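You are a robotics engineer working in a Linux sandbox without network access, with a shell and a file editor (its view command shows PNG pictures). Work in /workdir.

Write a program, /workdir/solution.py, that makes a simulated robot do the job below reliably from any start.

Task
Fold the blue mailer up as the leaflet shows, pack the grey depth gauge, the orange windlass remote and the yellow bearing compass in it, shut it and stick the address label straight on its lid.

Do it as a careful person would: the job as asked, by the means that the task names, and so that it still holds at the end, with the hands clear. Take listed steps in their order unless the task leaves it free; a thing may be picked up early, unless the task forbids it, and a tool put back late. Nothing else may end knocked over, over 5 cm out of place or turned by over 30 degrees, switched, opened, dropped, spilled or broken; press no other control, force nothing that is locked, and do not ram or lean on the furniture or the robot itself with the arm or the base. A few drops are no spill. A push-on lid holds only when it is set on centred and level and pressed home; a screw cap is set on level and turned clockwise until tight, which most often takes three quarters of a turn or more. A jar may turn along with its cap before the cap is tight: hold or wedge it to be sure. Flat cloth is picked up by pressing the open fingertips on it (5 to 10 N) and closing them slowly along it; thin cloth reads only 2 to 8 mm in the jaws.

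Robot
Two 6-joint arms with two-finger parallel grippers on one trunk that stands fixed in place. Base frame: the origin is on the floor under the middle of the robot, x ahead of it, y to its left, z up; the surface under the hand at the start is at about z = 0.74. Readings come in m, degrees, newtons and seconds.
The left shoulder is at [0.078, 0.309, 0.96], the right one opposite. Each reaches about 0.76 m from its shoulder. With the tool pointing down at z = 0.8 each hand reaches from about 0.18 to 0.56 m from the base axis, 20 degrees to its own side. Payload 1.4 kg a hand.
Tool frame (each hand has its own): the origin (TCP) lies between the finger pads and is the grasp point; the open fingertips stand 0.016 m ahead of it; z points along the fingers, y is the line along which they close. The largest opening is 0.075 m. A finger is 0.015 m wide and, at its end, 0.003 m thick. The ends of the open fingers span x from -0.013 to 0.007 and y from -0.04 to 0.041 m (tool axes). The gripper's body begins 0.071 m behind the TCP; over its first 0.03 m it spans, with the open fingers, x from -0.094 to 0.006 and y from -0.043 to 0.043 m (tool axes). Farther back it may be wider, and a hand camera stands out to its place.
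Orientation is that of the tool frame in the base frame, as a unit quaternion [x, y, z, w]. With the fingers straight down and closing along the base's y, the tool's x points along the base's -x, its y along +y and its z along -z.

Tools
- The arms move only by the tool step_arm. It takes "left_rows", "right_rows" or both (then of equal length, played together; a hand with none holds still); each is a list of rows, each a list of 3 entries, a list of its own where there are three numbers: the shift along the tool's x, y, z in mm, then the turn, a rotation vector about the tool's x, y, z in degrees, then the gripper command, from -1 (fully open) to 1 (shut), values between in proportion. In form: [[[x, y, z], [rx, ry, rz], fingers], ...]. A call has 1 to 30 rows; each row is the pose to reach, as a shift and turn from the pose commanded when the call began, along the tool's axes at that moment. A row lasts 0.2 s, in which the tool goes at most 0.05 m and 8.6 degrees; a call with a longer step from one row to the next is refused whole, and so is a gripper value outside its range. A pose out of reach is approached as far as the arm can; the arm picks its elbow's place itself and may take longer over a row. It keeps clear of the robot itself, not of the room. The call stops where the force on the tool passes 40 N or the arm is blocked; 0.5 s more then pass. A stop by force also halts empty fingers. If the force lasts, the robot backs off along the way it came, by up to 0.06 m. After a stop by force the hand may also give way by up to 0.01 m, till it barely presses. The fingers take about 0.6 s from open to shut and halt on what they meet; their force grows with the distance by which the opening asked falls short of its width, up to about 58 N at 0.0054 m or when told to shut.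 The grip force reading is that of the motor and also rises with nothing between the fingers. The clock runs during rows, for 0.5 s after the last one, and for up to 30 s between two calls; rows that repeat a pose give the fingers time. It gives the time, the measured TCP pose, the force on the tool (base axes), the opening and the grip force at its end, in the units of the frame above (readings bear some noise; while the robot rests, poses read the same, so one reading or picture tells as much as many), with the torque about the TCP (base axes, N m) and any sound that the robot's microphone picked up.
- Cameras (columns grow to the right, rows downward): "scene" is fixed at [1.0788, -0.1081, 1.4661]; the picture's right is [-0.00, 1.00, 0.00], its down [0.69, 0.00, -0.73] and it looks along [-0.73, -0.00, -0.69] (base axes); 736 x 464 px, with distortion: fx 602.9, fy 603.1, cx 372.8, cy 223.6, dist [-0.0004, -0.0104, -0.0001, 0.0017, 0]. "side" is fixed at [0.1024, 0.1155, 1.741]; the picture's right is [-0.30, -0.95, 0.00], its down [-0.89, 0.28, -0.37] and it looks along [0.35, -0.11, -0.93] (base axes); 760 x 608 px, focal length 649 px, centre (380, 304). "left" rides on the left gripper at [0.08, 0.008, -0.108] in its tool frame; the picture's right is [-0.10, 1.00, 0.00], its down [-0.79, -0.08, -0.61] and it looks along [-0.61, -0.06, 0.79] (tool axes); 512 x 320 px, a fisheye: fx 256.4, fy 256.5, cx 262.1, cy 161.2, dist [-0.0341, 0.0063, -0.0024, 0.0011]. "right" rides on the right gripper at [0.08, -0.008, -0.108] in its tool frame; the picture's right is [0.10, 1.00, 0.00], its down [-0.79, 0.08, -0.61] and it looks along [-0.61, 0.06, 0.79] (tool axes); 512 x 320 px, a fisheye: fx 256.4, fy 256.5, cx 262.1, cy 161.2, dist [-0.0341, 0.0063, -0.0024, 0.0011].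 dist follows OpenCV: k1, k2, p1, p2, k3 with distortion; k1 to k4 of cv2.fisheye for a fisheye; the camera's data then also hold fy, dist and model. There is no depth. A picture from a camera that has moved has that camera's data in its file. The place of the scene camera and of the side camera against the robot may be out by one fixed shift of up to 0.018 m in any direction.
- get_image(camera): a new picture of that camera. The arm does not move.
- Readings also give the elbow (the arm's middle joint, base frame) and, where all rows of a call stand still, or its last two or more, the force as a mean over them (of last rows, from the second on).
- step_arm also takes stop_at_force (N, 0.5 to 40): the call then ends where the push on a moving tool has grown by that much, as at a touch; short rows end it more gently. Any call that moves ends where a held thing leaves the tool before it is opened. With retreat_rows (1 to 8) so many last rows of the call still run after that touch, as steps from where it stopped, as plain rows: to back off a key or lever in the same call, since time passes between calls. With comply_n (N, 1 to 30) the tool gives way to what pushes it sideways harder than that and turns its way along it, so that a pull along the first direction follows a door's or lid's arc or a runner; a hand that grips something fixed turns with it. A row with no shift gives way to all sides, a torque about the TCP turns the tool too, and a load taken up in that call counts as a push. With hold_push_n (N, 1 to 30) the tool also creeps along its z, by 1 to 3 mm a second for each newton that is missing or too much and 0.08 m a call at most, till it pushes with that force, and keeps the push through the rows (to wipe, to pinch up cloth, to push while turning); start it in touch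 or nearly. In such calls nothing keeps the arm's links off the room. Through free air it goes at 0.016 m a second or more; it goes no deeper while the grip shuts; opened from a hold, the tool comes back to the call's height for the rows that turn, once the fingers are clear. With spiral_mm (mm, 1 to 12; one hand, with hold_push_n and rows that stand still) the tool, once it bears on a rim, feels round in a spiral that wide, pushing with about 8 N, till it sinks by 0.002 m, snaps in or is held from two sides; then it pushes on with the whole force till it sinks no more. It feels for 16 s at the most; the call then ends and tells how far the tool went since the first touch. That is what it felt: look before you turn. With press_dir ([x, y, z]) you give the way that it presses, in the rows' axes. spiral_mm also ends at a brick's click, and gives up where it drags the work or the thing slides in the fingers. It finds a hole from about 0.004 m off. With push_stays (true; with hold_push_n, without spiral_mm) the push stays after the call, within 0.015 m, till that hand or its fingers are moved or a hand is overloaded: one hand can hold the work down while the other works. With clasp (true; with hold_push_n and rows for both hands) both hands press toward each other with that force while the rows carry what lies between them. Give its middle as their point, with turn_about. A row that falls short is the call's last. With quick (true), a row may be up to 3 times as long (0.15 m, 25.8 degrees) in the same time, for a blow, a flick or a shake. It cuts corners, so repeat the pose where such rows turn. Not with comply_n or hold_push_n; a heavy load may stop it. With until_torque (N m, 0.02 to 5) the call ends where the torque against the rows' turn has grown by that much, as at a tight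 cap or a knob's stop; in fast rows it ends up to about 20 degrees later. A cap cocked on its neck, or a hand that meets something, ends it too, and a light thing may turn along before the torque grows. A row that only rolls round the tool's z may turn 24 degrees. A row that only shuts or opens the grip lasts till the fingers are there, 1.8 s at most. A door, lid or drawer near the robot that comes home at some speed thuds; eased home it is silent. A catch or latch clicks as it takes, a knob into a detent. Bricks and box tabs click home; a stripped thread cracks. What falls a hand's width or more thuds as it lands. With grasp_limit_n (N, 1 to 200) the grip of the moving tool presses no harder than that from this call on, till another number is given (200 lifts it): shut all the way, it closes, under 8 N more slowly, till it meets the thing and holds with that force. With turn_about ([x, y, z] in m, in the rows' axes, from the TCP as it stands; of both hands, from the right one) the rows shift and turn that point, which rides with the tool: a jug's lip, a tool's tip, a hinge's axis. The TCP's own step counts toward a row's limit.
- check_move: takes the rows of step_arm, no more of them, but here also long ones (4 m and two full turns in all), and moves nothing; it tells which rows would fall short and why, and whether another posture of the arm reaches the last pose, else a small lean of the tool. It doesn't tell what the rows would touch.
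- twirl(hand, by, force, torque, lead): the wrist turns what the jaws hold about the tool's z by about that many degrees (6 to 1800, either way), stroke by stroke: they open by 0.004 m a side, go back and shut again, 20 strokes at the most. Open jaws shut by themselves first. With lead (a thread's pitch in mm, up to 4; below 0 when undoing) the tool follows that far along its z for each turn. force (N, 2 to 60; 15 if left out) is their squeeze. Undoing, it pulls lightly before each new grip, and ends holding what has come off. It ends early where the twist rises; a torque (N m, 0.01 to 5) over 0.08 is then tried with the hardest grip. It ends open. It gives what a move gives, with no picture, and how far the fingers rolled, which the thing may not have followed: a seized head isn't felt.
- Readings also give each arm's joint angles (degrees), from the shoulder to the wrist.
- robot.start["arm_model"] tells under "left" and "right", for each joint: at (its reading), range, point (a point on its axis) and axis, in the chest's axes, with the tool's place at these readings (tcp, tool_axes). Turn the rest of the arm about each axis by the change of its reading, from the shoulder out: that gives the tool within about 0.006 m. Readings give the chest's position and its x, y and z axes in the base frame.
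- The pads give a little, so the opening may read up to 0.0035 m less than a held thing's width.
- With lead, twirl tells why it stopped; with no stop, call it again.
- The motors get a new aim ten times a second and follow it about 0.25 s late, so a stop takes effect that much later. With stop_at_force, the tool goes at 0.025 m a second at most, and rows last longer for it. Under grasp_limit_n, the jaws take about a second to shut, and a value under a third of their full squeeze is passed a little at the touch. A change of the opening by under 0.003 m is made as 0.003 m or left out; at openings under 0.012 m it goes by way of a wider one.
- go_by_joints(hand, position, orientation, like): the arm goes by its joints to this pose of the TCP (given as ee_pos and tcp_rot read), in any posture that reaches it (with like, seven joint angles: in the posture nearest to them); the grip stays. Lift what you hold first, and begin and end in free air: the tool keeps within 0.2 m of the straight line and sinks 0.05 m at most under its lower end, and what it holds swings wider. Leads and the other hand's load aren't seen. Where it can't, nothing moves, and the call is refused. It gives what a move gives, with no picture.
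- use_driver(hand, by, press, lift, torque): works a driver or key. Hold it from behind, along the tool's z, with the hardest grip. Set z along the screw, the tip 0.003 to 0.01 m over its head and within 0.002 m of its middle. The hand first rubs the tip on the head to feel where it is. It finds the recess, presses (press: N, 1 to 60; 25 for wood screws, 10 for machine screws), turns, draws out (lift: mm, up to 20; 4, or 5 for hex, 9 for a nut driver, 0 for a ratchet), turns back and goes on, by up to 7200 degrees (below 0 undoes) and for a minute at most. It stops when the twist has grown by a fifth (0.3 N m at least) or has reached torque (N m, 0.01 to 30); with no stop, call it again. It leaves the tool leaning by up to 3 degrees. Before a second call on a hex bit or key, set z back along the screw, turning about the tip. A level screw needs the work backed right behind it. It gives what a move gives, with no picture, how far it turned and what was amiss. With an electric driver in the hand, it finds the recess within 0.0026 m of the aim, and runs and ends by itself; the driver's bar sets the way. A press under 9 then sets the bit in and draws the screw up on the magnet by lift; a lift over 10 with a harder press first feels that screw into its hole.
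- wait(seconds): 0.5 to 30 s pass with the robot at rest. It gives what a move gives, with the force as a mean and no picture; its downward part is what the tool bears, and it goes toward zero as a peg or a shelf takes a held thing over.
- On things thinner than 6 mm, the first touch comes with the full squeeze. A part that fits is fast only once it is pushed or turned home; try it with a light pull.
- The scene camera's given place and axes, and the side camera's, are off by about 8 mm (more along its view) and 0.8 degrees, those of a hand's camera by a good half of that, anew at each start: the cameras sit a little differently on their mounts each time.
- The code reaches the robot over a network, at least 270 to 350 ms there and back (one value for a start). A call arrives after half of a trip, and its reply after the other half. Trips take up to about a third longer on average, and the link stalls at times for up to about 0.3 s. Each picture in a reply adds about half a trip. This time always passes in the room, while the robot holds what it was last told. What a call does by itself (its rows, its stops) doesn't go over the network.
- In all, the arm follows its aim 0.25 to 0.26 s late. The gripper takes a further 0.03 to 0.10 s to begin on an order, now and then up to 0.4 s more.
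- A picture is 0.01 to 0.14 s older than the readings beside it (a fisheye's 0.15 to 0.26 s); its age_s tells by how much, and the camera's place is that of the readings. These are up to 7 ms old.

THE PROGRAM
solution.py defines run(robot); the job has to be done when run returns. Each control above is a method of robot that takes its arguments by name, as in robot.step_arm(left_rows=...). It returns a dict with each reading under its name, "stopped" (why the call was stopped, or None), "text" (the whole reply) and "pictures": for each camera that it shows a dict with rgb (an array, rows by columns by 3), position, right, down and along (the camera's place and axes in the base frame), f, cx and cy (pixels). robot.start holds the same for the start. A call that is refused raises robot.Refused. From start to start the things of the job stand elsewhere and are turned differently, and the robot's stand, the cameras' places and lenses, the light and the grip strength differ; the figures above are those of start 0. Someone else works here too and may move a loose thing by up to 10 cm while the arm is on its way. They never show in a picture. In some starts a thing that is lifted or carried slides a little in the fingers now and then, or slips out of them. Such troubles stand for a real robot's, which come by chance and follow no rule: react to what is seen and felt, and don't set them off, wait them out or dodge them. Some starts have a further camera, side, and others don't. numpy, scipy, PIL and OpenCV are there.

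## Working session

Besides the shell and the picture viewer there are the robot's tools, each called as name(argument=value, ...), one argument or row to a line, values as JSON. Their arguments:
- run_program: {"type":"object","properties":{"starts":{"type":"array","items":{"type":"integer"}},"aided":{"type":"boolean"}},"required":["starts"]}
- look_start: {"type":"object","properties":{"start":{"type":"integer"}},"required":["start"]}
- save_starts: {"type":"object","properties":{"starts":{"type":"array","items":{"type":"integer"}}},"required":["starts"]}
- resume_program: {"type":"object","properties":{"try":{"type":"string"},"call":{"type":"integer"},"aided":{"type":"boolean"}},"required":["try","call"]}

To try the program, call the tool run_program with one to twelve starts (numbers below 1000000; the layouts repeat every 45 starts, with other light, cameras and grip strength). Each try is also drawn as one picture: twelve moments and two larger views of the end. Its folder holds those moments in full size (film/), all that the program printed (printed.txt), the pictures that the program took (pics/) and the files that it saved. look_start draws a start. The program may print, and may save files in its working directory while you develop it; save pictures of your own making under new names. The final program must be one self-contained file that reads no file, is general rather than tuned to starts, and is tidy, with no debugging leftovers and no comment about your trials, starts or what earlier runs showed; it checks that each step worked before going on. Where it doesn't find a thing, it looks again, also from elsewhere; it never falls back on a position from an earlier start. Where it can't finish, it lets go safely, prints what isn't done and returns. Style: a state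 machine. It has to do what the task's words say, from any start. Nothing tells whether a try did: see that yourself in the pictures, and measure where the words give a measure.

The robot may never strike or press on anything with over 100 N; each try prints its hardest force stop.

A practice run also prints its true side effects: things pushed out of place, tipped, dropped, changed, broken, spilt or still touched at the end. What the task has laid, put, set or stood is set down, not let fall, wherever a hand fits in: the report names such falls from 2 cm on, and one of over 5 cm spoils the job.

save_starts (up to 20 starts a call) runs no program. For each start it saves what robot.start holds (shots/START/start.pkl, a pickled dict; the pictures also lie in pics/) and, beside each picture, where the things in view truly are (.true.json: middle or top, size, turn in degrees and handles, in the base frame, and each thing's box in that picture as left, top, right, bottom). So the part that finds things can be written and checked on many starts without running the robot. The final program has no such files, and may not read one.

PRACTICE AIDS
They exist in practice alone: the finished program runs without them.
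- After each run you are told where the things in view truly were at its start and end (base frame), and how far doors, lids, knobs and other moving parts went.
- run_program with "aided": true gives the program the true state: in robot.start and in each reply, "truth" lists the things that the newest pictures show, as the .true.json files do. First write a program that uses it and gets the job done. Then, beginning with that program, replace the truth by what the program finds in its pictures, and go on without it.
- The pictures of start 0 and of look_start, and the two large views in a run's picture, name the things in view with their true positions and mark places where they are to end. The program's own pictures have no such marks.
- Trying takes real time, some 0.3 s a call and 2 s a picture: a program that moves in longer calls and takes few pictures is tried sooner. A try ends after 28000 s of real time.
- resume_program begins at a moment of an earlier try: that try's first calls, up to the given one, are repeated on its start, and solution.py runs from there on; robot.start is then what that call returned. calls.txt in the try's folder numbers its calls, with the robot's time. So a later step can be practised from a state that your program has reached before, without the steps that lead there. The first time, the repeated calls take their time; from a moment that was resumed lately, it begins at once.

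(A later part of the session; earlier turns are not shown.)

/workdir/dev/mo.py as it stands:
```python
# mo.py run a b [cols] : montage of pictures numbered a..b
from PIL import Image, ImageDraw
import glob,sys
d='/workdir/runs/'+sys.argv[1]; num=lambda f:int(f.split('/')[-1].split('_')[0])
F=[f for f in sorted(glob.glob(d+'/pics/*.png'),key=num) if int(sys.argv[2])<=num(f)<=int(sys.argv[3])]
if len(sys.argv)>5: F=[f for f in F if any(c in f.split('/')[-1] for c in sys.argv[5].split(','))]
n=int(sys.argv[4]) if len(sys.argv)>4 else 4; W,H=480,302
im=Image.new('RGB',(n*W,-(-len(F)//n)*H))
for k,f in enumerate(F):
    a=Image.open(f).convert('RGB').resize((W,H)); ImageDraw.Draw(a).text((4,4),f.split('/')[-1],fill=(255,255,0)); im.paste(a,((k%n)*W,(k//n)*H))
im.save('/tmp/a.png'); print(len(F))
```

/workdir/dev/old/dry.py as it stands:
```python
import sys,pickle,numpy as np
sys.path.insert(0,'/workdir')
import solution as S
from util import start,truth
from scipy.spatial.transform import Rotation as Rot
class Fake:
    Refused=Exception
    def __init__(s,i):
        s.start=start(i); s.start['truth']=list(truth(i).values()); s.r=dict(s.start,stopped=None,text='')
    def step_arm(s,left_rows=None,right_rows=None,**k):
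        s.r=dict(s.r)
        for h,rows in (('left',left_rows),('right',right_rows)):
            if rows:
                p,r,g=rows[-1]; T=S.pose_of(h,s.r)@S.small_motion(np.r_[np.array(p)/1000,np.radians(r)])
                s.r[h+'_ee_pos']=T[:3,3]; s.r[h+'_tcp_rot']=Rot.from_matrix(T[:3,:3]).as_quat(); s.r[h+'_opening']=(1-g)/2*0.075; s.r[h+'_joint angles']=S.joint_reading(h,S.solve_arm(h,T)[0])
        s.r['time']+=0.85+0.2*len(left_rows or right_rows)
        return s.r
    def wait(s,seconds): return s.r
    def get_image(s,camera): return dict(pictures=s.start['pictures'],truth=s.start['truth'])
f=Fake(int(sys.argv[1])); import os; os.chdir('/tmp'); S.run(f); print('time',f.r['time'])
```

```bash
cd /workdir; awk '$2>1130 && $2<1560' runs/082_start135/calls.txt | awk '{printf "%s:%s%s ", $1,$2,($4=="get_image"?"P":($4=="wait"?"W":""))}'; echo; ls runs/082_start135/pics/*.png | sed 's/.*\///' | sort -n | awk -F_ '$1>400 && $1<700' | tr '\n' ' '; cat dev/p50_work.py
```

```text
472:1130.2P 473:1130.8P 474:1137.4 475:1137.7P 476:1150.6 477:1151.7 478:1152.7 479:1153.8 480:1154.2P 481:1154.7P 482:1156.2 483:1157.3 484:1158.3 485:1161.6 486:1163.6 487:1164.7 488:1165.8 489:1167.0 490:1168.1 491:1169.2 492:1170.5 493:1171.5 494:1172.6 495:1173.8 496:1174.9 497:1176.0 498:1177.3 499:1178.5 500:1179.5 501:1180.8 502:1182.0 503:1183.1 504:1184.4 505:1185.5 506:1186.5 507:1188.0 508:1189.1 509:1190.1 510:1191.6 511:1192.7 512:1194.0 513:1202.8W 514:1204.1 515:1205.2 516:1206.3 517:1208.0 518:1209.2 519:1210.3 520:1211.8 521:1213.1 522:1214.4 523:1215.8 524:1217.8 525:1220.3 526:1221.8 527:1223.1 528:1224.3 529:1225.8 530:1227.3 531:1230.4 532:1230.8P 533:1231.3P 534:1237.8 535:1238.2P 536:1247.4 537:1247.9P 538:1264.2 539:1265.3 540:1266.3 541:1267.4 542:1267.7P 543:1268.3P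 544:1269.8 545:1270.8 546:1273.8 547:1275.4 548:1276.5 549:1277.5 550:1278.6 551:1279.7 552:1280.8 553:1281.9 554:1283.0 555:1284.2 556:1285.5 557:1286.9 558:1288.4 559:1289.9 560:1298.8W 561:1300.1 562:1301.9 563:1303.4 564:1304.7 565:1305.9 566:1307.4 567:1308.9 568:1311.4 569:1312.9 570:1314.2 571:1315.9 572:1317.4 573:1318.9 574:1322.2 575:1322.6P 576:1323.2P 577:1332.6 578:1333.0P 579:1345.8 580:1347.3 581:1347.6P 582:1357.8 583:1358.2P 584:1373.8 585:1375.0 586:1376.0 587:1377.1 588:1377.5P 589:1378.0P 590:1379.5 591:1382.3 592:1384.1 593:1385.1 594:1386.2 595:1387.3 596:1388.4 597:1389.5 598:1390.7 599:1391.8 600:1392.8 601:1394.1 602:1395.4 603:1396.7 604:1398.3 605:1399.7 606:1400.9 607:1402.1 608:1411.0W 609:1412.3 610:1414.1 611:1415.2 612:1416.7 613:1418.0 614:1419.8 615:1421.3 616:1422.9 617:1425.4 618:1426.8 619:1428.1 620:1429.5 621:1431.0 622:1432.5 623:1435.8 624:1436.1P 625:1436.7P 626:1445.8 627:1446.1P 628:1461.8 629:1462.9 630:1464.0 631:1465.2 632:1465.5P 633:1466.1P 634:1467.6 635:1470.4 636:1472.1 637:1473.2 638:1474.2 639:1475.3 640:1476.3 641:1477.4 642:1479.2 643:1480.2 644:1481.5 645:1482.8 646:1483.8 647:1484.9 648:1486.4 649:1487.4 650:1488.9 651:1497.8W 652:1499.1 653:1500.3 654:1501.4 655:1503.5 656:1504.7 657:1506.0 658:1507.4 659:1508.9 660:1510.0 661:1511.8 662:1514.7 663:1515.8 664:1521.5 665:1523.0 666:1527.7 667:1528.1P 668:1528.7P 669:1531.8P 670:1532.4P 671:1542.0 672:1542.4P 673:1556.1 674:1556.4P 675:1557.0P 676:1558.5 
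401_scene.png 412_right.png 413_scene.png 415_right.png 421_right.png 422_scene.png 438_right.png 439_scene.png 444_right.png 445_scene.png 452_left.png 453_scene.png 464_left.png 465_scene.png 467_left.png 470_left.png 471_scene.png 478_right.png 479_scene.png 489_left.png 490_scene.png 496_left.png 497_scene.png 507_left.png 508_scene.png 510_left.png 515_left.png 516_scene.png 568_left.png 569_scene.png 571_left.png 573_left.png 578_left.png 579_scene.png 611_left.png 612_scene.png 614_left.png 617_left.png 619_left.png 624_left.png 625_scene.png 660_left.png 661_scene.png 663_left.png 668_left.png 669_scene.png 

# ---------------------------------------------------------------- moving about and watching the mailer

MOST_LAG = 0.145  # an arm that gives way farther than this under a load counts as blocked


def level_doubt(place, metres, degrees):
    return free_twists(place[:3, 3], (metres, metres, 0), (0, 0, degrees))


def merit(margins, liking):
    least = margins.min(-1)
    return np.minimum(least, 0.9) + 0.3 * np.clip(margins, -3, 1.6).mean(-1) + liking * np.clip(least + 0.5, 0, 1)


class Manoeuvre:
    """Named lists of steps, and further margins and a liking by which to choose among such manoeuvres.

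    snug is by how much less than the usual margin it may come near the card.
    """

    def __init__(self, margins=(), liking=0.0, snug=0.0, **parts):
        self.parts, self.margins, self.liking, self.snug = parts, margins, liking, snug

    def __getitem__(self, name):
        return self.parts[name]

    @property
    def steps(self):
        """The steps that are to be checked for room."""
        return [step for part in self.parts.values() for step in part if step.card is not None]


class Errand:
    """What a hand is to do: build makes the manoeuvre from numbers within bounds, for the things as then known."""

    def __init__(self, hand, build, bounds, numbers=None, margin=None):
        self.hand, self.build, self.bounds, self.numbers, self.margin = hand, build, bounds, numbers, margin

    def __call__(self):
        return self.build(*self.numbers)


class Workplace:
    """The robot, the room and the mailer as they are known, and the ways to move among them and look again."""

    def __init__(self, robot):
        self.motion = Motion(robot)
        self.arms = self.motion.arms
        self.eyes = Eyes(self.motion)
        self.room = Room()
        self.random = np.random.default_rng(0)
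        self.mailer = None
        self.locked = []  # the side walls whose tabs are home

    def posture(self, hand):
        arm = self.arms[hand]
        return Posture(arm, arm.joints_at(arm.goal), max(arm.opening, arm.grip), arm.load)

    def sweep(self, errand, around=None):
        """All the room that an arm takes on an errand, as one posture; or else only so much room around its fingers."""
        arm, steps = self.arms[errand.hand], errand().steps
        posture = Posture(arm, np.array([arm.true.solve(step.pose)[0] for step in steps]),
                          np.array([step.opening for step in steps]))
        keep = [0] if around else np.r_[0:len(FINGERS):3, len(FINGERS):posture.balls.shape[1]]
        posture.balls, posture.told = (balls[:, keep].reshape(-1, 4) + (0, 0, 0, around or 0) for balls in (posture.balls, posture.told))
        return posture

    def margins(self, hand, manoeuvre, other=None, moved=np.eye(4)):
        """[try, margin]: the least margins of a stack of manoeuvres, were they moved along with the mailer."""
        arm, steps = self.arms[hand], [step.moved(moved) for step in manoeuvre.steps]
        solved = [arm.true.solve(step.pose) for step in steps]
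        reach = np.min([np.minimum(joint_margin(joints) + 4, stretch - 3) for joints, stretch in solved], 0) / 10
        least = np.full(reach.shape + (6,), 2.0)
        least[:, 0] = reach
        near = reach >= min(0, np.median(reach))
        least[~near, 1:], moved = -3, np.broadcast_to(moved, reach.shape + (4, 4))[near]
        for step, (joints, _) in zip(steps, solved):
            load = step.yielding(arm.true.frames(joints))
            posture = Posture(arm, joints[near], np.broadcast_to(step.opening, reach.shape)[near], load[near])
            least[near] = np.minimum(least[near], self.room.margins(posture, step.card.frames(), other, step.touch, moved))
            if load.any():
                lag = size(arm.true.tool(joints + load)[..., :3, 3] - step.pose[..., :3, 3])
                least[:, 0] = np.minimum(least[:, 0], (MOST_LAG - lag) / 0.035)
                inside = step.at[..., 0] - abs(step.pose[..., 0, 1]) * step.opening / 2 - self.room.edge
                least[:, 4] = np.minimum(least[:, 4], np.where(step.force[..., 2] < -3, inside / 0.015, 2))
        least[:, 5] += manoeuvre.snug
        return np.column_stack([least] + [np.broadcast_to(margin, reach.shape) for margin in manoeuvre.margins])

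    def plan(self, errand, other=None):
        """The errand with its best numbers and its least margin; other is the posture to keep clear of."""
        def rate(tries):
            manoeuvre = errand.build(*tries.T)
            return merit(self.margins(errand.hand, manoeuvre, other), manoeuvre.liking)

        best = optimise(rate, *zip(*errand.bounds), self.random)[0]
        return Errand(errand.hand, errand.build, errand.bounds, best,
                      self.margins(errand.hand, errand.build(*best[:, None]), other).min())

    def travel(self, hand, pose, opening, held=None, settle=True):
        """Takes a hand through free air to a pose; held is what it carries, as balls in the tool's frame."""
        arm = self.arms[hand]
        if arm.adrift:
            self.motion.anchor(hand)
        if arm.grip > opening + 0.01:
            self.motion.move(hand, Step(arm.meant, opening))
        way, angle = apart(arm.meant, pose)
        if way > 0.12 or angle > 25:
            arm.seen = np.zeros(6)
        route = self.room.route(arm, arm.true.solve(pose)[0], max(opening, arm.opening), self.mailer.frames(),
                                self.posture(OTHER[hand]), held)
        if route is None:
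            raise Setback(f'no free way for the {hand} hand')
        self.motion.move(hand, [Step(arm.true.tool(joints), opening) for joints in route])
        if settle:
            self.motion.settle([hand])

    @staticmethod
    def berth(hand):
        """Where a hand waits, its camera toward the mailer."""
        return frame(leaning(-70 * SIDE[hand], 0, -10), (0.31, 0.36 * SIDE[hand], 0.97))

    def parked(self, hand):
        return Posture(self.arms[hand], self.arms[hand].true.solve(self.berth(hand))[0], OPEN)

    def park(self, hand):
        arm = self.arms[hand]
        if apart(arm.meant, self.berth(hand))[0] > 0.02:
            self.travel(hand, self.berth(hand), arm.grip if arm.grip > 0.005 else 0.02, settle=False)

    def gaze(self, hand, point, worth):
        """A view from where a hand's camera looks at a point, if there is room; worth rates the views that it could have."""
        arm, opening = self.arms[hand], 0.02
        yaw, about_x, about_y, distance, off = self.random.uniform((-180, -50, -50, 0.19, 12), (180, 50, 40, 0.36, 42), (2000, 5)).T
        rotation = leaning(yaw, about_x, about_y)
        way = turned(rotation, turned(turn(Y, -off), Z))
        poses = tool_at(rotation, point - scaled(way, distance), CAMERA)
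        margins = self.margins(hand, Manoeuvre(hover=[Step(poses, opening, card=self.mailer)]), self.posture(OTHER[hand])).min(1)
        poses = poses[(margins > 1.2) & (way[:, 2] < -0.4)][:50]
        if len(poses):
            ways = abs(arm.true.solve(poses)[0] - arm.joints).sum(1)
            best = np.argmax([worth(view) for view in self.eyes.imagine(hand, poses, opening)] * (1 - ways / 1500))
            self.travel(hand, poses[best], opening, settle=False)
        return self.eyes.view(hand)

    def behold(self, hand, point, bearing=-Z, radius=0.05):
        """A free view of what lies round a point, if it can be along the given bearing."""
        card, ring = self.mailer.frames(), point + 0.005 * Z + radius * np.vstack([turned(turn(Z, np.arange(0, 360, 45)), X), 0 * X])

        def worth(view):
            seen = view.shows(view.project(ring), 20) & ~view.hidden(ring) & (first_hits(card, view.eye, ring)[0] > 0.995)
            return (2 + unit(point - view.eye) @ bearing) * (0.1 + seen.mean())

        return self.gaze(hand, point, worth)

    def fast_panels(self):
        """The panels that the finished walls hold in place."""
        return [name for side in self.locked for name in wall_parts(side) + ears_of(side) + ['front', 'back']]

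    def look(self, views, metres=0.003, degrees=1.0, doubts=(), ranges=()):
        """Fits the mailer to the views. It is taken to be that near to where it was, and its folds within their doubts;
        but it may have been moved farther, and the folds that have ranges may be anywhere within them. Those that the
        edges do not pin down are left as expected, unless the silhouette belies that."""
        doubts = dict.fromkeys(NAMES[1:], 0.7) | dict.fromkeys(self.fast_panels(), 0.0) | dict.fromkeys(ranges, 7) | dict(doubts)

        def fitted(mailer, wider=1.0):
            return Fit(mailer, views, level_doubt(mailer.place, wider * metres, wider * degrees), doubts)

        fit = fitted(self.mailer)
        if fit.quality < 0.6:
            other = fitted(seek(views, self.mailer, 0.12, 40, {}, self.random), 2)
            fit = other if other.quality > fit.quality + 0.1 else fit

        def better(other):
            """Whether another fit matches clearly more edges and covers no less of the blue."""
            return other.score > fit.score + 20 and np.diff(coverage(views, [fit.mailer, other.mailer]))[0] > -0.0002

        if len(ranges) > 1 and not all(fit.shows(name) for name in ranges):
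            other = fitted(seek(views, fit.mailer, 0.003, 1, ranges, self.random))
            fit = other if better(other) else fit
        for name, (low, high) in dict(ranges).items():
            for angle in np.linspace(low + 4, high - 4, 2 + int((high - low) / 22)):
                if abs(angle - fit.mailer.folds[name]) > 9:
                    other = fitted(fit.mailer.folded({name: angle}))
                    if other.shows(name) and low - 5 < other.mailer.folds[name] < high + 5 and better(other):
                        fit = other
        if fit.quality < 0.35:
            raise Setback('the mailer is not where it was')
        self.eyes.learn(fit)
        expected = fit.mailer.folded({name: self.mailer.folds[name] for name in ranges if not fit.shows(name)})
        belied = bool(ranges) and np.diff(coverage(views, [expected, fit.mailer]))[0] > 0.003 * len(views)
        self.mailer = fit.mailer if belied else expected
        return fit

    def measure(self, hands, ranges):
        """Finds the angles of creases within their ranges, from further places where the first views do not tell."""
        views = self.eyes.views(hands[0], 'scene')
        for attempt in range(2 + len(ranges)):
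            fit = self.look(views, 0.005, 2, ranges=ranges)
            unclear = [name for name in ranges if not fit.shows(name)]
            if not unclear or attempt > len(ranges):
                return unclear
            name, frames = unclear[attempt % len(unclear)], self.mailer.frames()
            flap = Flap(self.mailer, name)
            views.append(self.gaze(hands[attempt % len(hands)], flap.point(flap.middle, flap.length / 2), lambda view: (
                insight(view, frames, name) * min(min(size(view.eye - old.eye), 0.15) for old in views))))

    def sights_of(self, hand, count):
        """Joint angles from which a hand's camera looks at the blank."""
        yaw, about_x, about_y, u, v, height = self.random.uniform(
            (-180, -45, -40, -0.08, -0.06, 0.18), (180, 45, 35, 0.16, 0.14, 0.3), (60 * count, 6)).T
        rotation = leaning(yaw, about_x, about_y)
        gaze = turned(rotation, (-0.61, 0, 0.79))
        eye = carry(self.mailer.place, vector(u, SIDE[hand] * v, 0)) + scaled(gaze, height / gaze[:, 2])
        joints, stretch = self.arms[hand].true.solve(tool_at(rotation, eye, CAMERA))
        good = (gaze[:, 2] < -0.6) & (rotation[:, 2, 2] < -0.6) & (np.minimum(joint_margin(joints), stretch) > 8)
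        return joints[good][:count]

    def next_sights(self, seen):
        """For both hands at once: the sights most unlike those so far that a straight move leads to."""
        card, choices = self.mailer.frames(), []
        starts = {hand: arm.joints_at(arm.goal) for hand, arm in self.arms.items()}
        for pair in zip(*(self.sights_of(hand, 400) for hand in SIDE)):
            ends = dict(zip(SIDE, pair))
            postures = {hand: Posture(self.arms[hand], np.linspace(starts[hand], ends[hand], 16), OPEN) for hand in SIDE}
            margins = np.min([self.room.margins(postures[hand], card, postures[OTHER[hand]])[:, 1:].min(1)
                              for hand in SIDE], 0)
            if margins[-1] > 1.6 and margins.min() > min(1.6, margins[0] - 0.1):
                novelty = sum(min([80.0] + [size(ends[hand] - old[hand]) for old in seen]) for hand in SIDE)
                choices.append((novelty - 0.25 * max(abs(ends[hand] - starts[hand]).sum() for hand in SIDE), ends))
                if len(choices) == 6:
                    break
        if not choices:
            raise Setback('no free place to look at the blank from')
        return max(choices, key=lambda choice: choice[0])[1]

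    def find_blank(self):
        """Finds the flat blank with the fixed cameras, and keeps the hands well away from what stands round it."""
        views = self.eyes.views(*self.eyes.fixed)
        place = search(views, BLANK, TABLE, 0.006, 4)[0]
        fit = Fit(Mailer(place), views, level_doubt(place, 0.012, 2.5), {})
        if fit.quality < 0.35:
            raise Setback('the flat mailer is not to be seen')
        self.mailer, middle = fit.mailer, on_table(spot_of(fit.mailer.place) * (1, 1, 0))
        self.room.add('leaflet', middle @ shift(0.32, 0, 0) @ LEAFLET_BOX, (0.1, 0.35, 0.16))
        self.room.add('board', middle, (0.5, 0.2, 0.015))
        self.room.add('basket', middle @ shift(0.15, 0.5, 0), (0.35, 0.32, 0.1))
        self.room.add('feeder', middle @ shift(0.15, -0.42, 0), (0.35, 0.26, 0.09))

    def calibrate(self):
        """Looks at the flat blank from many sides with both hands, to learn where the hands truly are."""
        before, seen, views = self.eyes.view('scene'), [], []
        for _ in range(8):
            seen.append(self.next_sights(seen))
            try:
                self.motion.play({hand: [Step(arm.true.tool(seen[-1][hand]), OPEN)] * 2 for hand, arm in self.arms.items()},
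                                 speed=0.035)
            except Setback:
                for hand in SIDE:
                    self.motion.anchor(hand)
            views += self.eyes.views(*SIDE)
        for hand in SIDE:
            self.park(hand)
        views += self.eyes.views(*self.eyes.fixed)
        first, after = Fit(self.mailer, [before], np.zeros((6, 0)), {}, rounds=11).views[0], copy.copy(self.eyes.last['scene'])
        after.pose, after.slack = first.pose, first.slack[:, :0]
        fit = Fit(self.mailer, [after], level_doubt(self.mailer.place, 0.02, 4), {}, rounds=11)
        way, angle = apart(self.mailer.place, fit.mailer.place)
        if len(fit.matched) > 30 and (way > 0.005 or angle > 1.5 or fit.quality < 0.35):
            raise Setback('the blank has moved')
        self.mailer = Mailer(self.eyes.calibrate(self.mailer.place, views + [before]))
```

```bash
cd /workdir/dev; python3 mo.py 082_start135 495 700 4 left
```

```text
16
```

View /tmp/a.png

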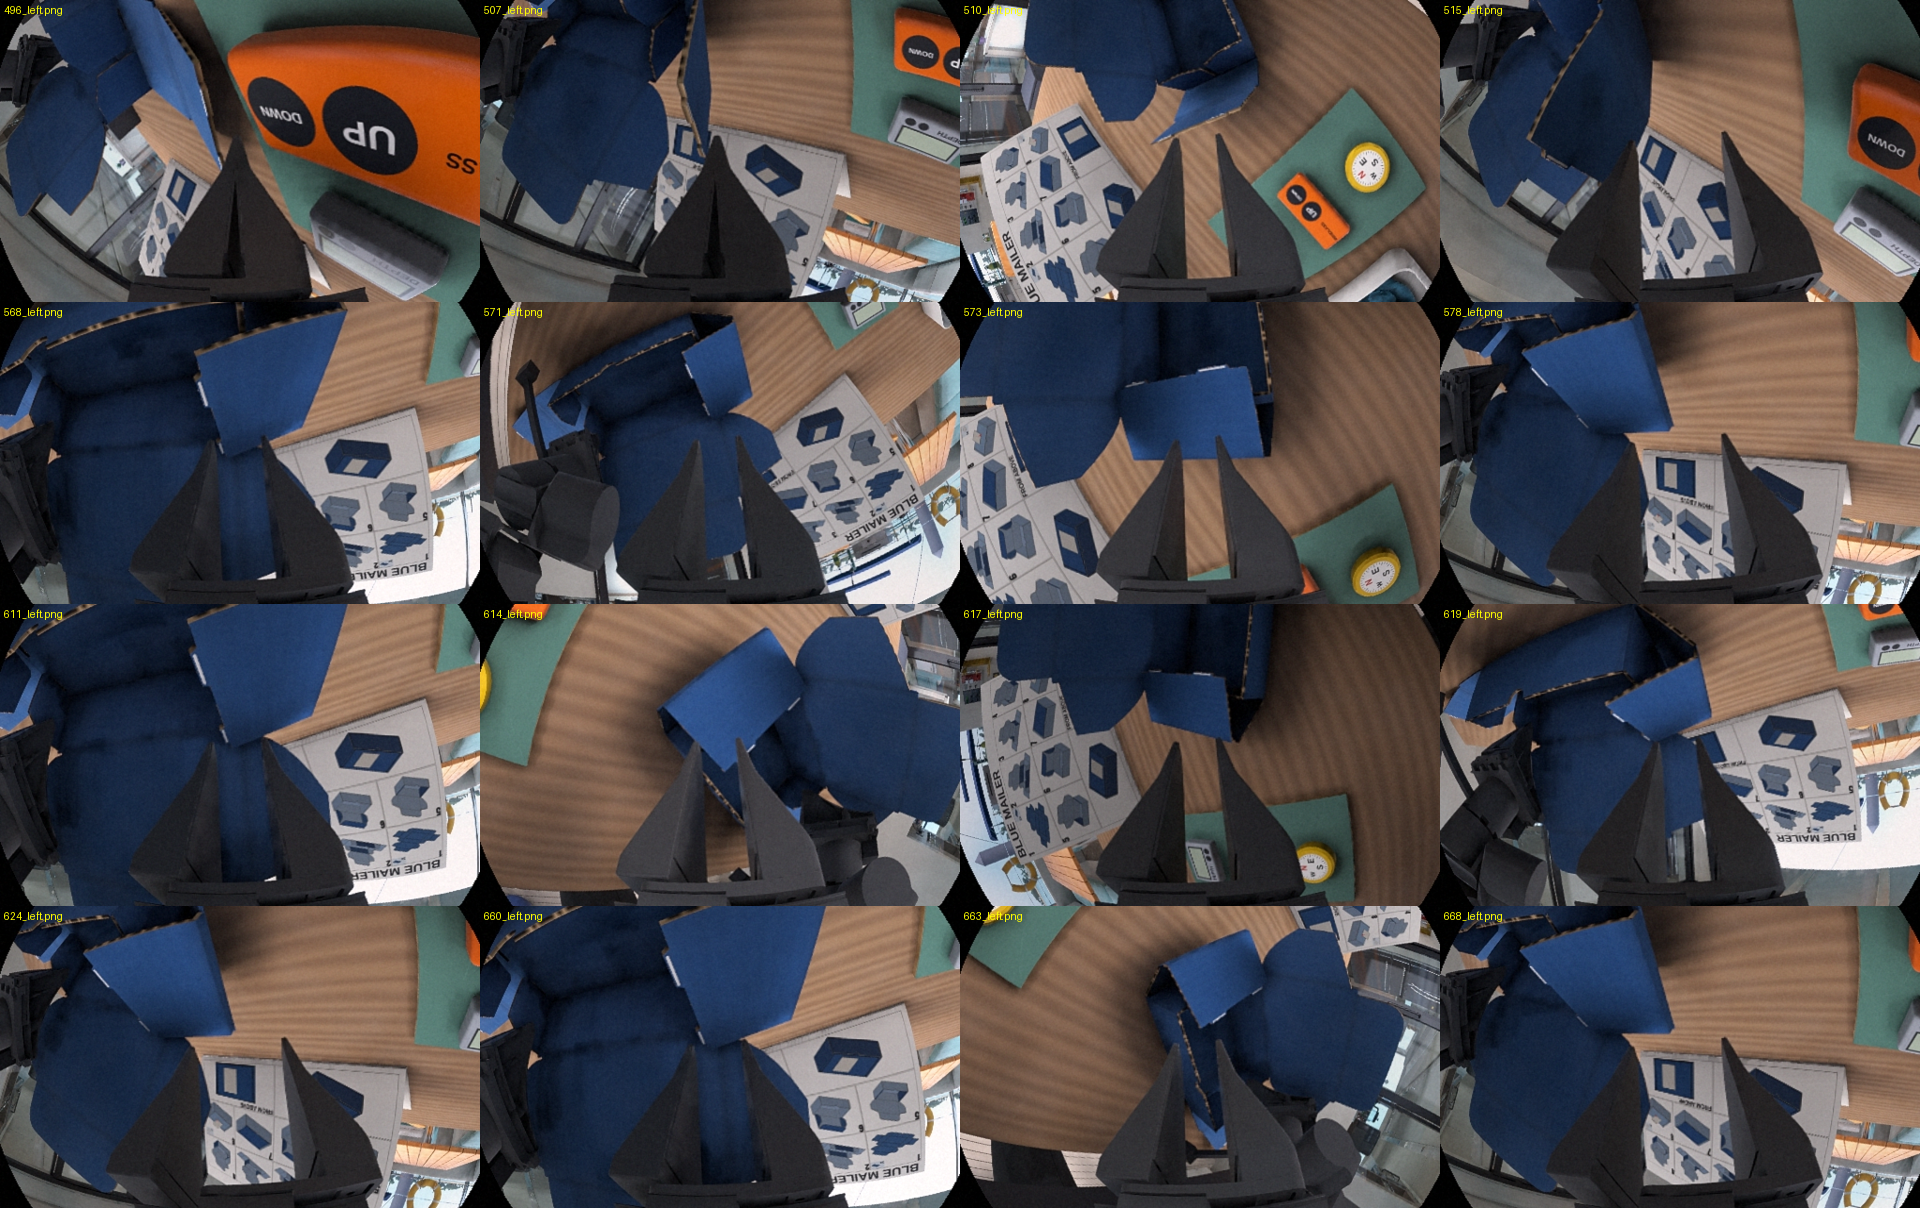

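```bash
cd /workdir/dev; cat dry.py; cat t103.py; cat t112.py; cat p42_room.py; nproc
```

```text
from lib import *
import multiprocessing as mp, sys
TH=pickle.load(open('things.pkl','rb')); PEEK=False
class Nobody:
    dry=1
    class Refused(Exception): pass
    def __init__(s,i): s.start=start(i)
def order(s,tool,**k):
    s.robot.n+=1; s.reply=dict(s.reply,stopped=None,text='')
    for h,a in s.arms.items():
        if tool=='step_arm' and h+'_rows' in k:
            a.reading=a.goal.copy(); j=s.robot.job
            a.opening=max(a.grip,a.opening if j.carrier==h and a.grip==0 and j.item else 0)
            if k.get('rate')==1.5: s.clicks+=1
Motion.order=order
_play=Motion.play
def play(s,paths,**k):
    _play(s,paths,**k)
    for h,p in paths.items():
        if p[-1].told!=p[-1].opening: s.arms[h].opening=float(p[-1].opening)
    if k.get('grasp_limit_n')==6: s.clicks+=1
Motion.play=play
class F:
    quality=1
    def shows(s,n): return True
class Dry(Dev):
    def survey(j):
        i=j.i=I[0]; T=truth(i); B,m,L,q,c=TH[i]
        j.mailer=Mailer(on_table((*T['blue mailer']['centre'][:2],T['blue mailer']['yaw']+90))); j.eyes.calibrated=True
        for h in SIDE:
            v=j.eyes.last[h]=View(j.eyes.robot.start['pictures'][h]); v.camera=h; v.nominal=inverse(j.arms[h].nominal.tool(j.arms[h].reading))@v.pose
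        j.eyes.view=lambda c:j.eyes.imagine(c,[j.arms[c].pose],0.02)[0] if c in SIDE else None
        if i in(3,16,21): L=frame(np.eye(3),({3:.69,16:.635,21:.635}[i],-.05,TABLE))
        j.note('board',B); j.note('leaflet',L); t=T['address label']; j.note('label',frame(turn(Z,t['yaw']+90),(*t['centre'][:2],FEEDER_TOP)))
        for n in ITEMS: j.note(n,frame(turn(Z,T[n]['yaw']),(*T[n]['centre'][:2],BOARD_TOP)))
        j.room.edge=pickle.load(open('edges.pkl','rb'))[i]; P('edge',j.room.edge)
        j.wish=vector(0.385,min(B[1,3]-0.34,-0.06),5)
        if len(sys.argv)>3:
            j.mailer=Mailer(on_table((.37,min(B[1,3]-.25,0),0)),{n:90. for n in NAMES[1:] if 'wing' not in n and n not in('lid','tuck')}|{'front':88,'back':88.5,'left top':80,'right top':80,'left inner':100,'right inner':100}); j.locked=list(SIDE); return 'lock the walls'
        return 'crease the flaps'
    def look(j,views,*a,**k): f=F(); f.views=views; return f
    def sight(j,name,views): j.note(name,j.places[name]); return True
    def check_grip(j,*a): return True
    def check_lid(j): j.unsure={}
    def grasp(j,hand,steps,force=25,thinnest=0): Job.grasp(j,hand,steps,force,-1)
refine=lambda views,shape,place,*a,**k:(place,1)
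freeze=lambda j:None
I=[0]; OUT=[None]
def P(*a): LINES.append(' '.join(str(x) for x in a)); print(LINES[-1],file=OUT[0],flush=True)
import lib; lib.P=P; lib.refine=refine; lib.freeze=freeze; lib.PEEK=False
def one(i):
    I[0]=i; LINES.clear(); t=time.process_time(); OUT[0]=open('/workdir/dev/dry/%d.txt'%i,'w')
    j,state,sets=drive(Nobody(i),cls=Dry,until=sys.argv[2] if len(sys.argv)>2 else 'done',patience=5)
    return '%d %s calls %d slides %d cpu %.0f %s'%(i,state,j.motion.robot.n,sum('slide True' in l for l in LINES),time.process_time()-t,sets)
if __name__=='__main__':
    with mp.Pool(2) as pool:
        for r in pool.imap(one,eval(sys.argv[1])): print(r,flush=True)
import sys; mode=sys.argv[1]; sys.argv=sys.argv[:1]
from dry import *
class T(Dry):
    bad=0
    def survey(j):
        Dry.survey(j); B=j.places['board']
        if mode=='hoist':
            j.mailer=Mailer(on_table((.36,min(B[1,3]-.34,-.06),0)),{'back':46,'front':88,'left inner':15,'right inner':15}|{s+e:85 for s in SIDE for e in(' front ear',' back ear')}); return 'lock the walls'
        j.mailer=Mailer(on_table((.37,min(B[1,3]-.25,0),0)),{n:90. for n in NAMES[1:] if n not in('lid','tuck')}|{'front':88,'back':88.5,'left top':80,'right top':80,'left inner':100,'right inner':100,'tuck':45,'lid':10}); j.locked=list(SIDE); j.packed=list(ITEMS)
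        for n in ITEMS: j.room.remove(n)
        return 'shut the lid'
    def look(j,views,*a,**k):
        if j.hoist and j.bad<4 and 'back' in k.get('doubts',{}): j.bad+=1; j.mailer=j.mailer.folded({'back':81}); P('  back 81',j.hoist.extra)
        return Dry.look(j,views)
    def check_lid(j):
        j.unsure={}; j.bad+=1
        if j.bad<5: j.mailer=j.mailer.folded({'lid':66 if j.bad%2 else 56,'tuck':42})
I[0]=13; OUT[0]=sys.stdout
j,state,sets=drive(Nobody(13),cls=T,until='fetch an item' if mode=='hoist' else 'peel the label',patience=9)
print(state,sets)
from rp import *
TH=pickle.load(open('things.pkl','rb'))
j=calibrated('078_start118'); i=28
T=truth(i); B,m,L,q,c=TH[i]
j.note('board',B); j.note('leaflet',L); t=T['address label']; j.note('label',frame(turn(Z,t['yaw']+90),(*t['centre'][:2],FEEDER_TOP)))
for n in ITEMS: j.note(n,frame(turn(Z,T[n]['yaw']),(*T[n]['centre'][:2],BOARD_TOP)))
j.room.edge=pickle.load(open('edges.pkl','rb'))[i]
j.wish=vector(0.385,min(B[1,3]-0.34,-0.06),5)
j.mailer=Mailer(on_table((.381,-.119,-2.5)),{'back':43,'front':87,'right front ear':87,'left front ear':87,'right back ear':88,'left back ear':88,'right inner':18,'left inner':14})
V=[see(j,550,.022),see(j,551)]
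f=Job.look(j,V,.007,3,{'right back ear':5}); print(f.quality,spot_of(j.mailer.place),brief(j.mailer.folds),j.eyes.calibrated)
j.mailer=j.mailer.folded({'right back ear':88})
pickle.dump({519:('lock the walls',freeze(j))},open('cp118/cp.pkl','wb'))


# ---------------------------------------------------------------- keeping clear
# Margins are scaled so that 0 is a touch or a limit and 1 is comfortable.

BERTH = np.r_[np.clip(0.25 * (TIP - SHUT_HAND[:, 2]), 0.004, 0.012), np.full(sum(len(b) for _, b in ARM), 0.015)]
FINGERS, FINGERTIPS = np.flatnonzero(JAW), np.flatnonzero(SHUT_HAND[:, 2] > 0.005)
FAR = 0.03


def nearby(columns, corners):
    """The indices of the balls, given as rows of x, y, z and radius, that may be near the hull of the corners."""
    low, high = corners.min(0) - FAR, corners.max(0) + FAR
    near = np.flatnonzero(columns[2] - columns[3] < high[2])
    for k in (1, 0):
        near = near[abs(columns[k, near] - (low[k] + high[k]) / 2) - columns[3, near] < (high[k] - low[k]) / 2]
    return near


def clearance(balls, others):
    """The least gap between each of a stack of sets of balls and one other set."""
    if others.ndim > 2:
        return ball_gap(balls, others)
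    columns = balls.reshape(-1, 4).T.astype(np.float32, order='C')
    gaps = np.full(columns.shape[1], 2 * FAR)
    for radius in np.unique(others[:, 3]):
        centres = others[others[:, 3] == radius, :3].astype(np.float32)
        near = nearby(columns, np.vstack([centres - radius, centres + radius]))
        own = columns.take(near, 1)
        squares = (np.c_[-2 * centres, (centres ** 2).sum(1)] @ np.vstack([own[:3], np.ones_like(own[0])])).min(0)
        gaps[near] = np.minimum(gaps[near], np.sqrt(abs(squares + (own[:3] ** 2).sum(0))) - radius - own[3])
    return gaps.reshape(balls.shape[:-1]).min(-1)


def card_gaps(balls, frames, spared=()):
    """For each ball the gap to the nearest panel; the panels that are spared do not count for the fingers."""
    columns, corners = balls.reshape(-1, 4).T.copy(), carry(frames[LOOP_PANEL], LOOP_PLACE)
    gaps, index = np.full(columns.shape[1], FAR), nearby(columns, corners)
    columns, finger = columns.take(index, 1), index % balls.shape[-2] < len(FINGERS)
    for k, (name, m, bounds) in enumerate(zip(NAMES, frames, BOUNDS)):
        near = nearby(columns, corners[LOOP_PANEL == k])
        near = near[~finger[near]] if name in spared else near
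        local = m[:3, :3].T @ (columns[:3].take(near, 1) - m[:3, 3:])
        beside, above = (bounds[:, :2] @ local[:2] - bounds[:, 2:]).max(0), abs(local[2] - CARD / 2) - CARD / 2
        gap = np.hypot(np.maximum(beside, 0), np.maximum(above, 0)) - columns[3, near]
        gaps[index[near]] = np.minimum(gaps[index[near]], gap)
    return gaps.reshape(balls.shape[:-1])


class Posture:
    """An arm at some true joint angles: where it is, and where the robot's own guard takes it to be."""

    def __init__(self, arm, joints, opening, load=0, held=None):
        aim = arm.reading_at(joints) + load
        frames = arm.true.frames(joints)
        self.margin = (joint_margin(aim) - 1.5) / 10
        self.balls, self.told = arm_balls(frames, opening), arm_balls(arm.nominal.frames(aim), opening)
        self.held = None if held is None else moved_balls(frames[..., 6, :, :], held)

    def margin_to(self, other):
        gap = np.minimum(clearance(self.balls, other.balls) - 0.002, clearance(self.told, other.told) - 0.007)
        if self.held is not None:
            gap = np.minimum(gap, clearance(self.held, other.balls))
        return gap / 0.015


class Room:
    """What the arms must keep clear of: the table, the robot itself, and boxes around the things on the table."""

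    def __init__(self):
        self.boxes = {}
        self.edge = 0.0  # the x of the table's near edge

    def add(self, name, place, half):
        corners = np.array([(x, y, z) for x in (-1, 1) for y in (-1, 1) for z in (-1, 1)]) * half
        self.boxes[name] = (inverse(place), np.array(half), carry(place, corners))

    def remove(self, *names):
        for name in names:
            self.boxes.pop(name, None)

    def gaps(self, balls):
        """For each ball the gap to the nearest box."""
        flat = balls.reshape(-1, 4)
        columns, gaps = flat.T.copy(), np.minimum(box_gaps(flat, *BASE), FAR)
        for back, half, corners in self.boxes.values():
            near = nearby(columns, corners)
            gaps[near] = np.minimum(gaps[near], box_gaps(moved_balls(back, flat[near]), (0, 0, 0), half))
        return gaps.reshape(balls.shape[:-1])

    def margins(self, posture, card, other, touch=(), moved=np.eye(4)):
        """[..., 6]: margins to the joints' ends, the robot, the other arm, the things, the table and the (moved) card."""
        balls, told = posture.balls, posture.told[..., :HAND, :]
        own = np.minimum(box_gaps(told, *BASE), box_gaps(told, *TRUNK)).min(-1)
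        own = np.minimum(own, ball_gap(told, posture.told[..., HAND:HAND + 6, :])) - 0.007
        things, table = self.gaps(balls) - 0.002, balls[..., 2] - balls[..., 3] - TABLE
        panels = card_gaps(moved_balls(inverse(moved), balls), card, touch)
        if touch:
            table[..., FINGERTIPS] = panels[..., FINGERTIPS] = 1
        things, table, panels = ((gaps / BERTH).min(-1) for gaps in (things, table, panels))
        if posture.held is not None:
            held = posture.held
            things = np.minimum(things, self.gaps(held).min(-1) / 0.012)
            table = np.minimum(table, (held[..., 2] - held[..., 3] - TABLE).min(-1) / 0.012)
            panels = np.minimum(panels, card_gaps(held, card).min(-1) / 0.012)
        return vector(posture.margin, own / 0.012, 2 if other is None else posture.margin_to(other), things, table, panels)

    def route(self, arm, end, opening, card, other, held=None):
        """True joint angles to go through from where the arm is to end, or None."""
        def margin(joints):
            return self.margins(Posture(arm, joints, opening, held=held), card, other)[..., 1:].min(-1)

        ends = np.array([arm.joints_at(arm.goal), end])
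        end_poses, end_margins = arm.true.tool(ends), margin(ends) - 0.15

        def clear(a, b):
            joints = np.linspace(a, b, int(abs(b - a).sum() / 2.5) + 3)
            way, angle = apart(arm.true.tool(joints)[:, None], end_poses)
            return (margin(joints) > np.minimum((end_margins + 12 * way + 0.01 * angle).min(1), 1.3)).all()

        if clear(*ends):
            return [end]
        random = np.random.default_rng(0)
        trees = [[[ends[0]]], [[end]]]
        for attempt in range(400):
            own, facing = trees[attempt % 2], trees[1 - attempt % 2]
            branch = own[int(random.random() ** 2 * len(own))]
            pose = arm.true.tool(branch[-1])
            way = unit(random.normal(size=3) * min(1.0, attempt / 20) + Z - pose[:3, 2]) * random.uniform(0.03, 0.2)
            joints, stretch = arm.true.solve(shift(*way) @ pose)
            if len(branch) > 1:
                joints[3:] += random.random() ** 2 * (facing[0][0] - joints)[3:]
            joints = np.clip(joints, JOINT_LOW + 10, JOINT_HIGH - 10)
            if stretch < 3 or not clear(branch[-1], joints):
                continue
            own.append(branch + [joints])
            for far in sorted(facing, key=lambda b: abs(b[-1] - joints).sum())[:3]:
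                if clear(joints, far[-1]):
                    path = own[-1] + far[::-1]
                    return (path[::-1] if attempt % 2 else path)[1:]
        return None


def optimise(rate, low, high, random, count=240, rounds=5):
    """The best of many tries within the bounds; rate gives the score of each row of a stack of them."""
    low, high = np.array(low, float), np.array(high, float)
    tries = random.uniform(low, high, (2 * count, len(low)))
    scores = rate(tries)
    for k in range(rounds):
        best = np.argsort(-scores)[:max(4, 30 >> k)]
        noise = random.normal(size=(count, len(low))) * (high - low) * 0.16 * 0.65 ** k
        new = np.clip(tries[random.choice(best, count)] + noise * (random.random(noise.shape) < 0.7), low, high)
        tries, scores = np.vstack([tries[best], new]), np.r_[scores[best], rate(new)]
    return tries[scores.argmax()], scores.max()
2
```

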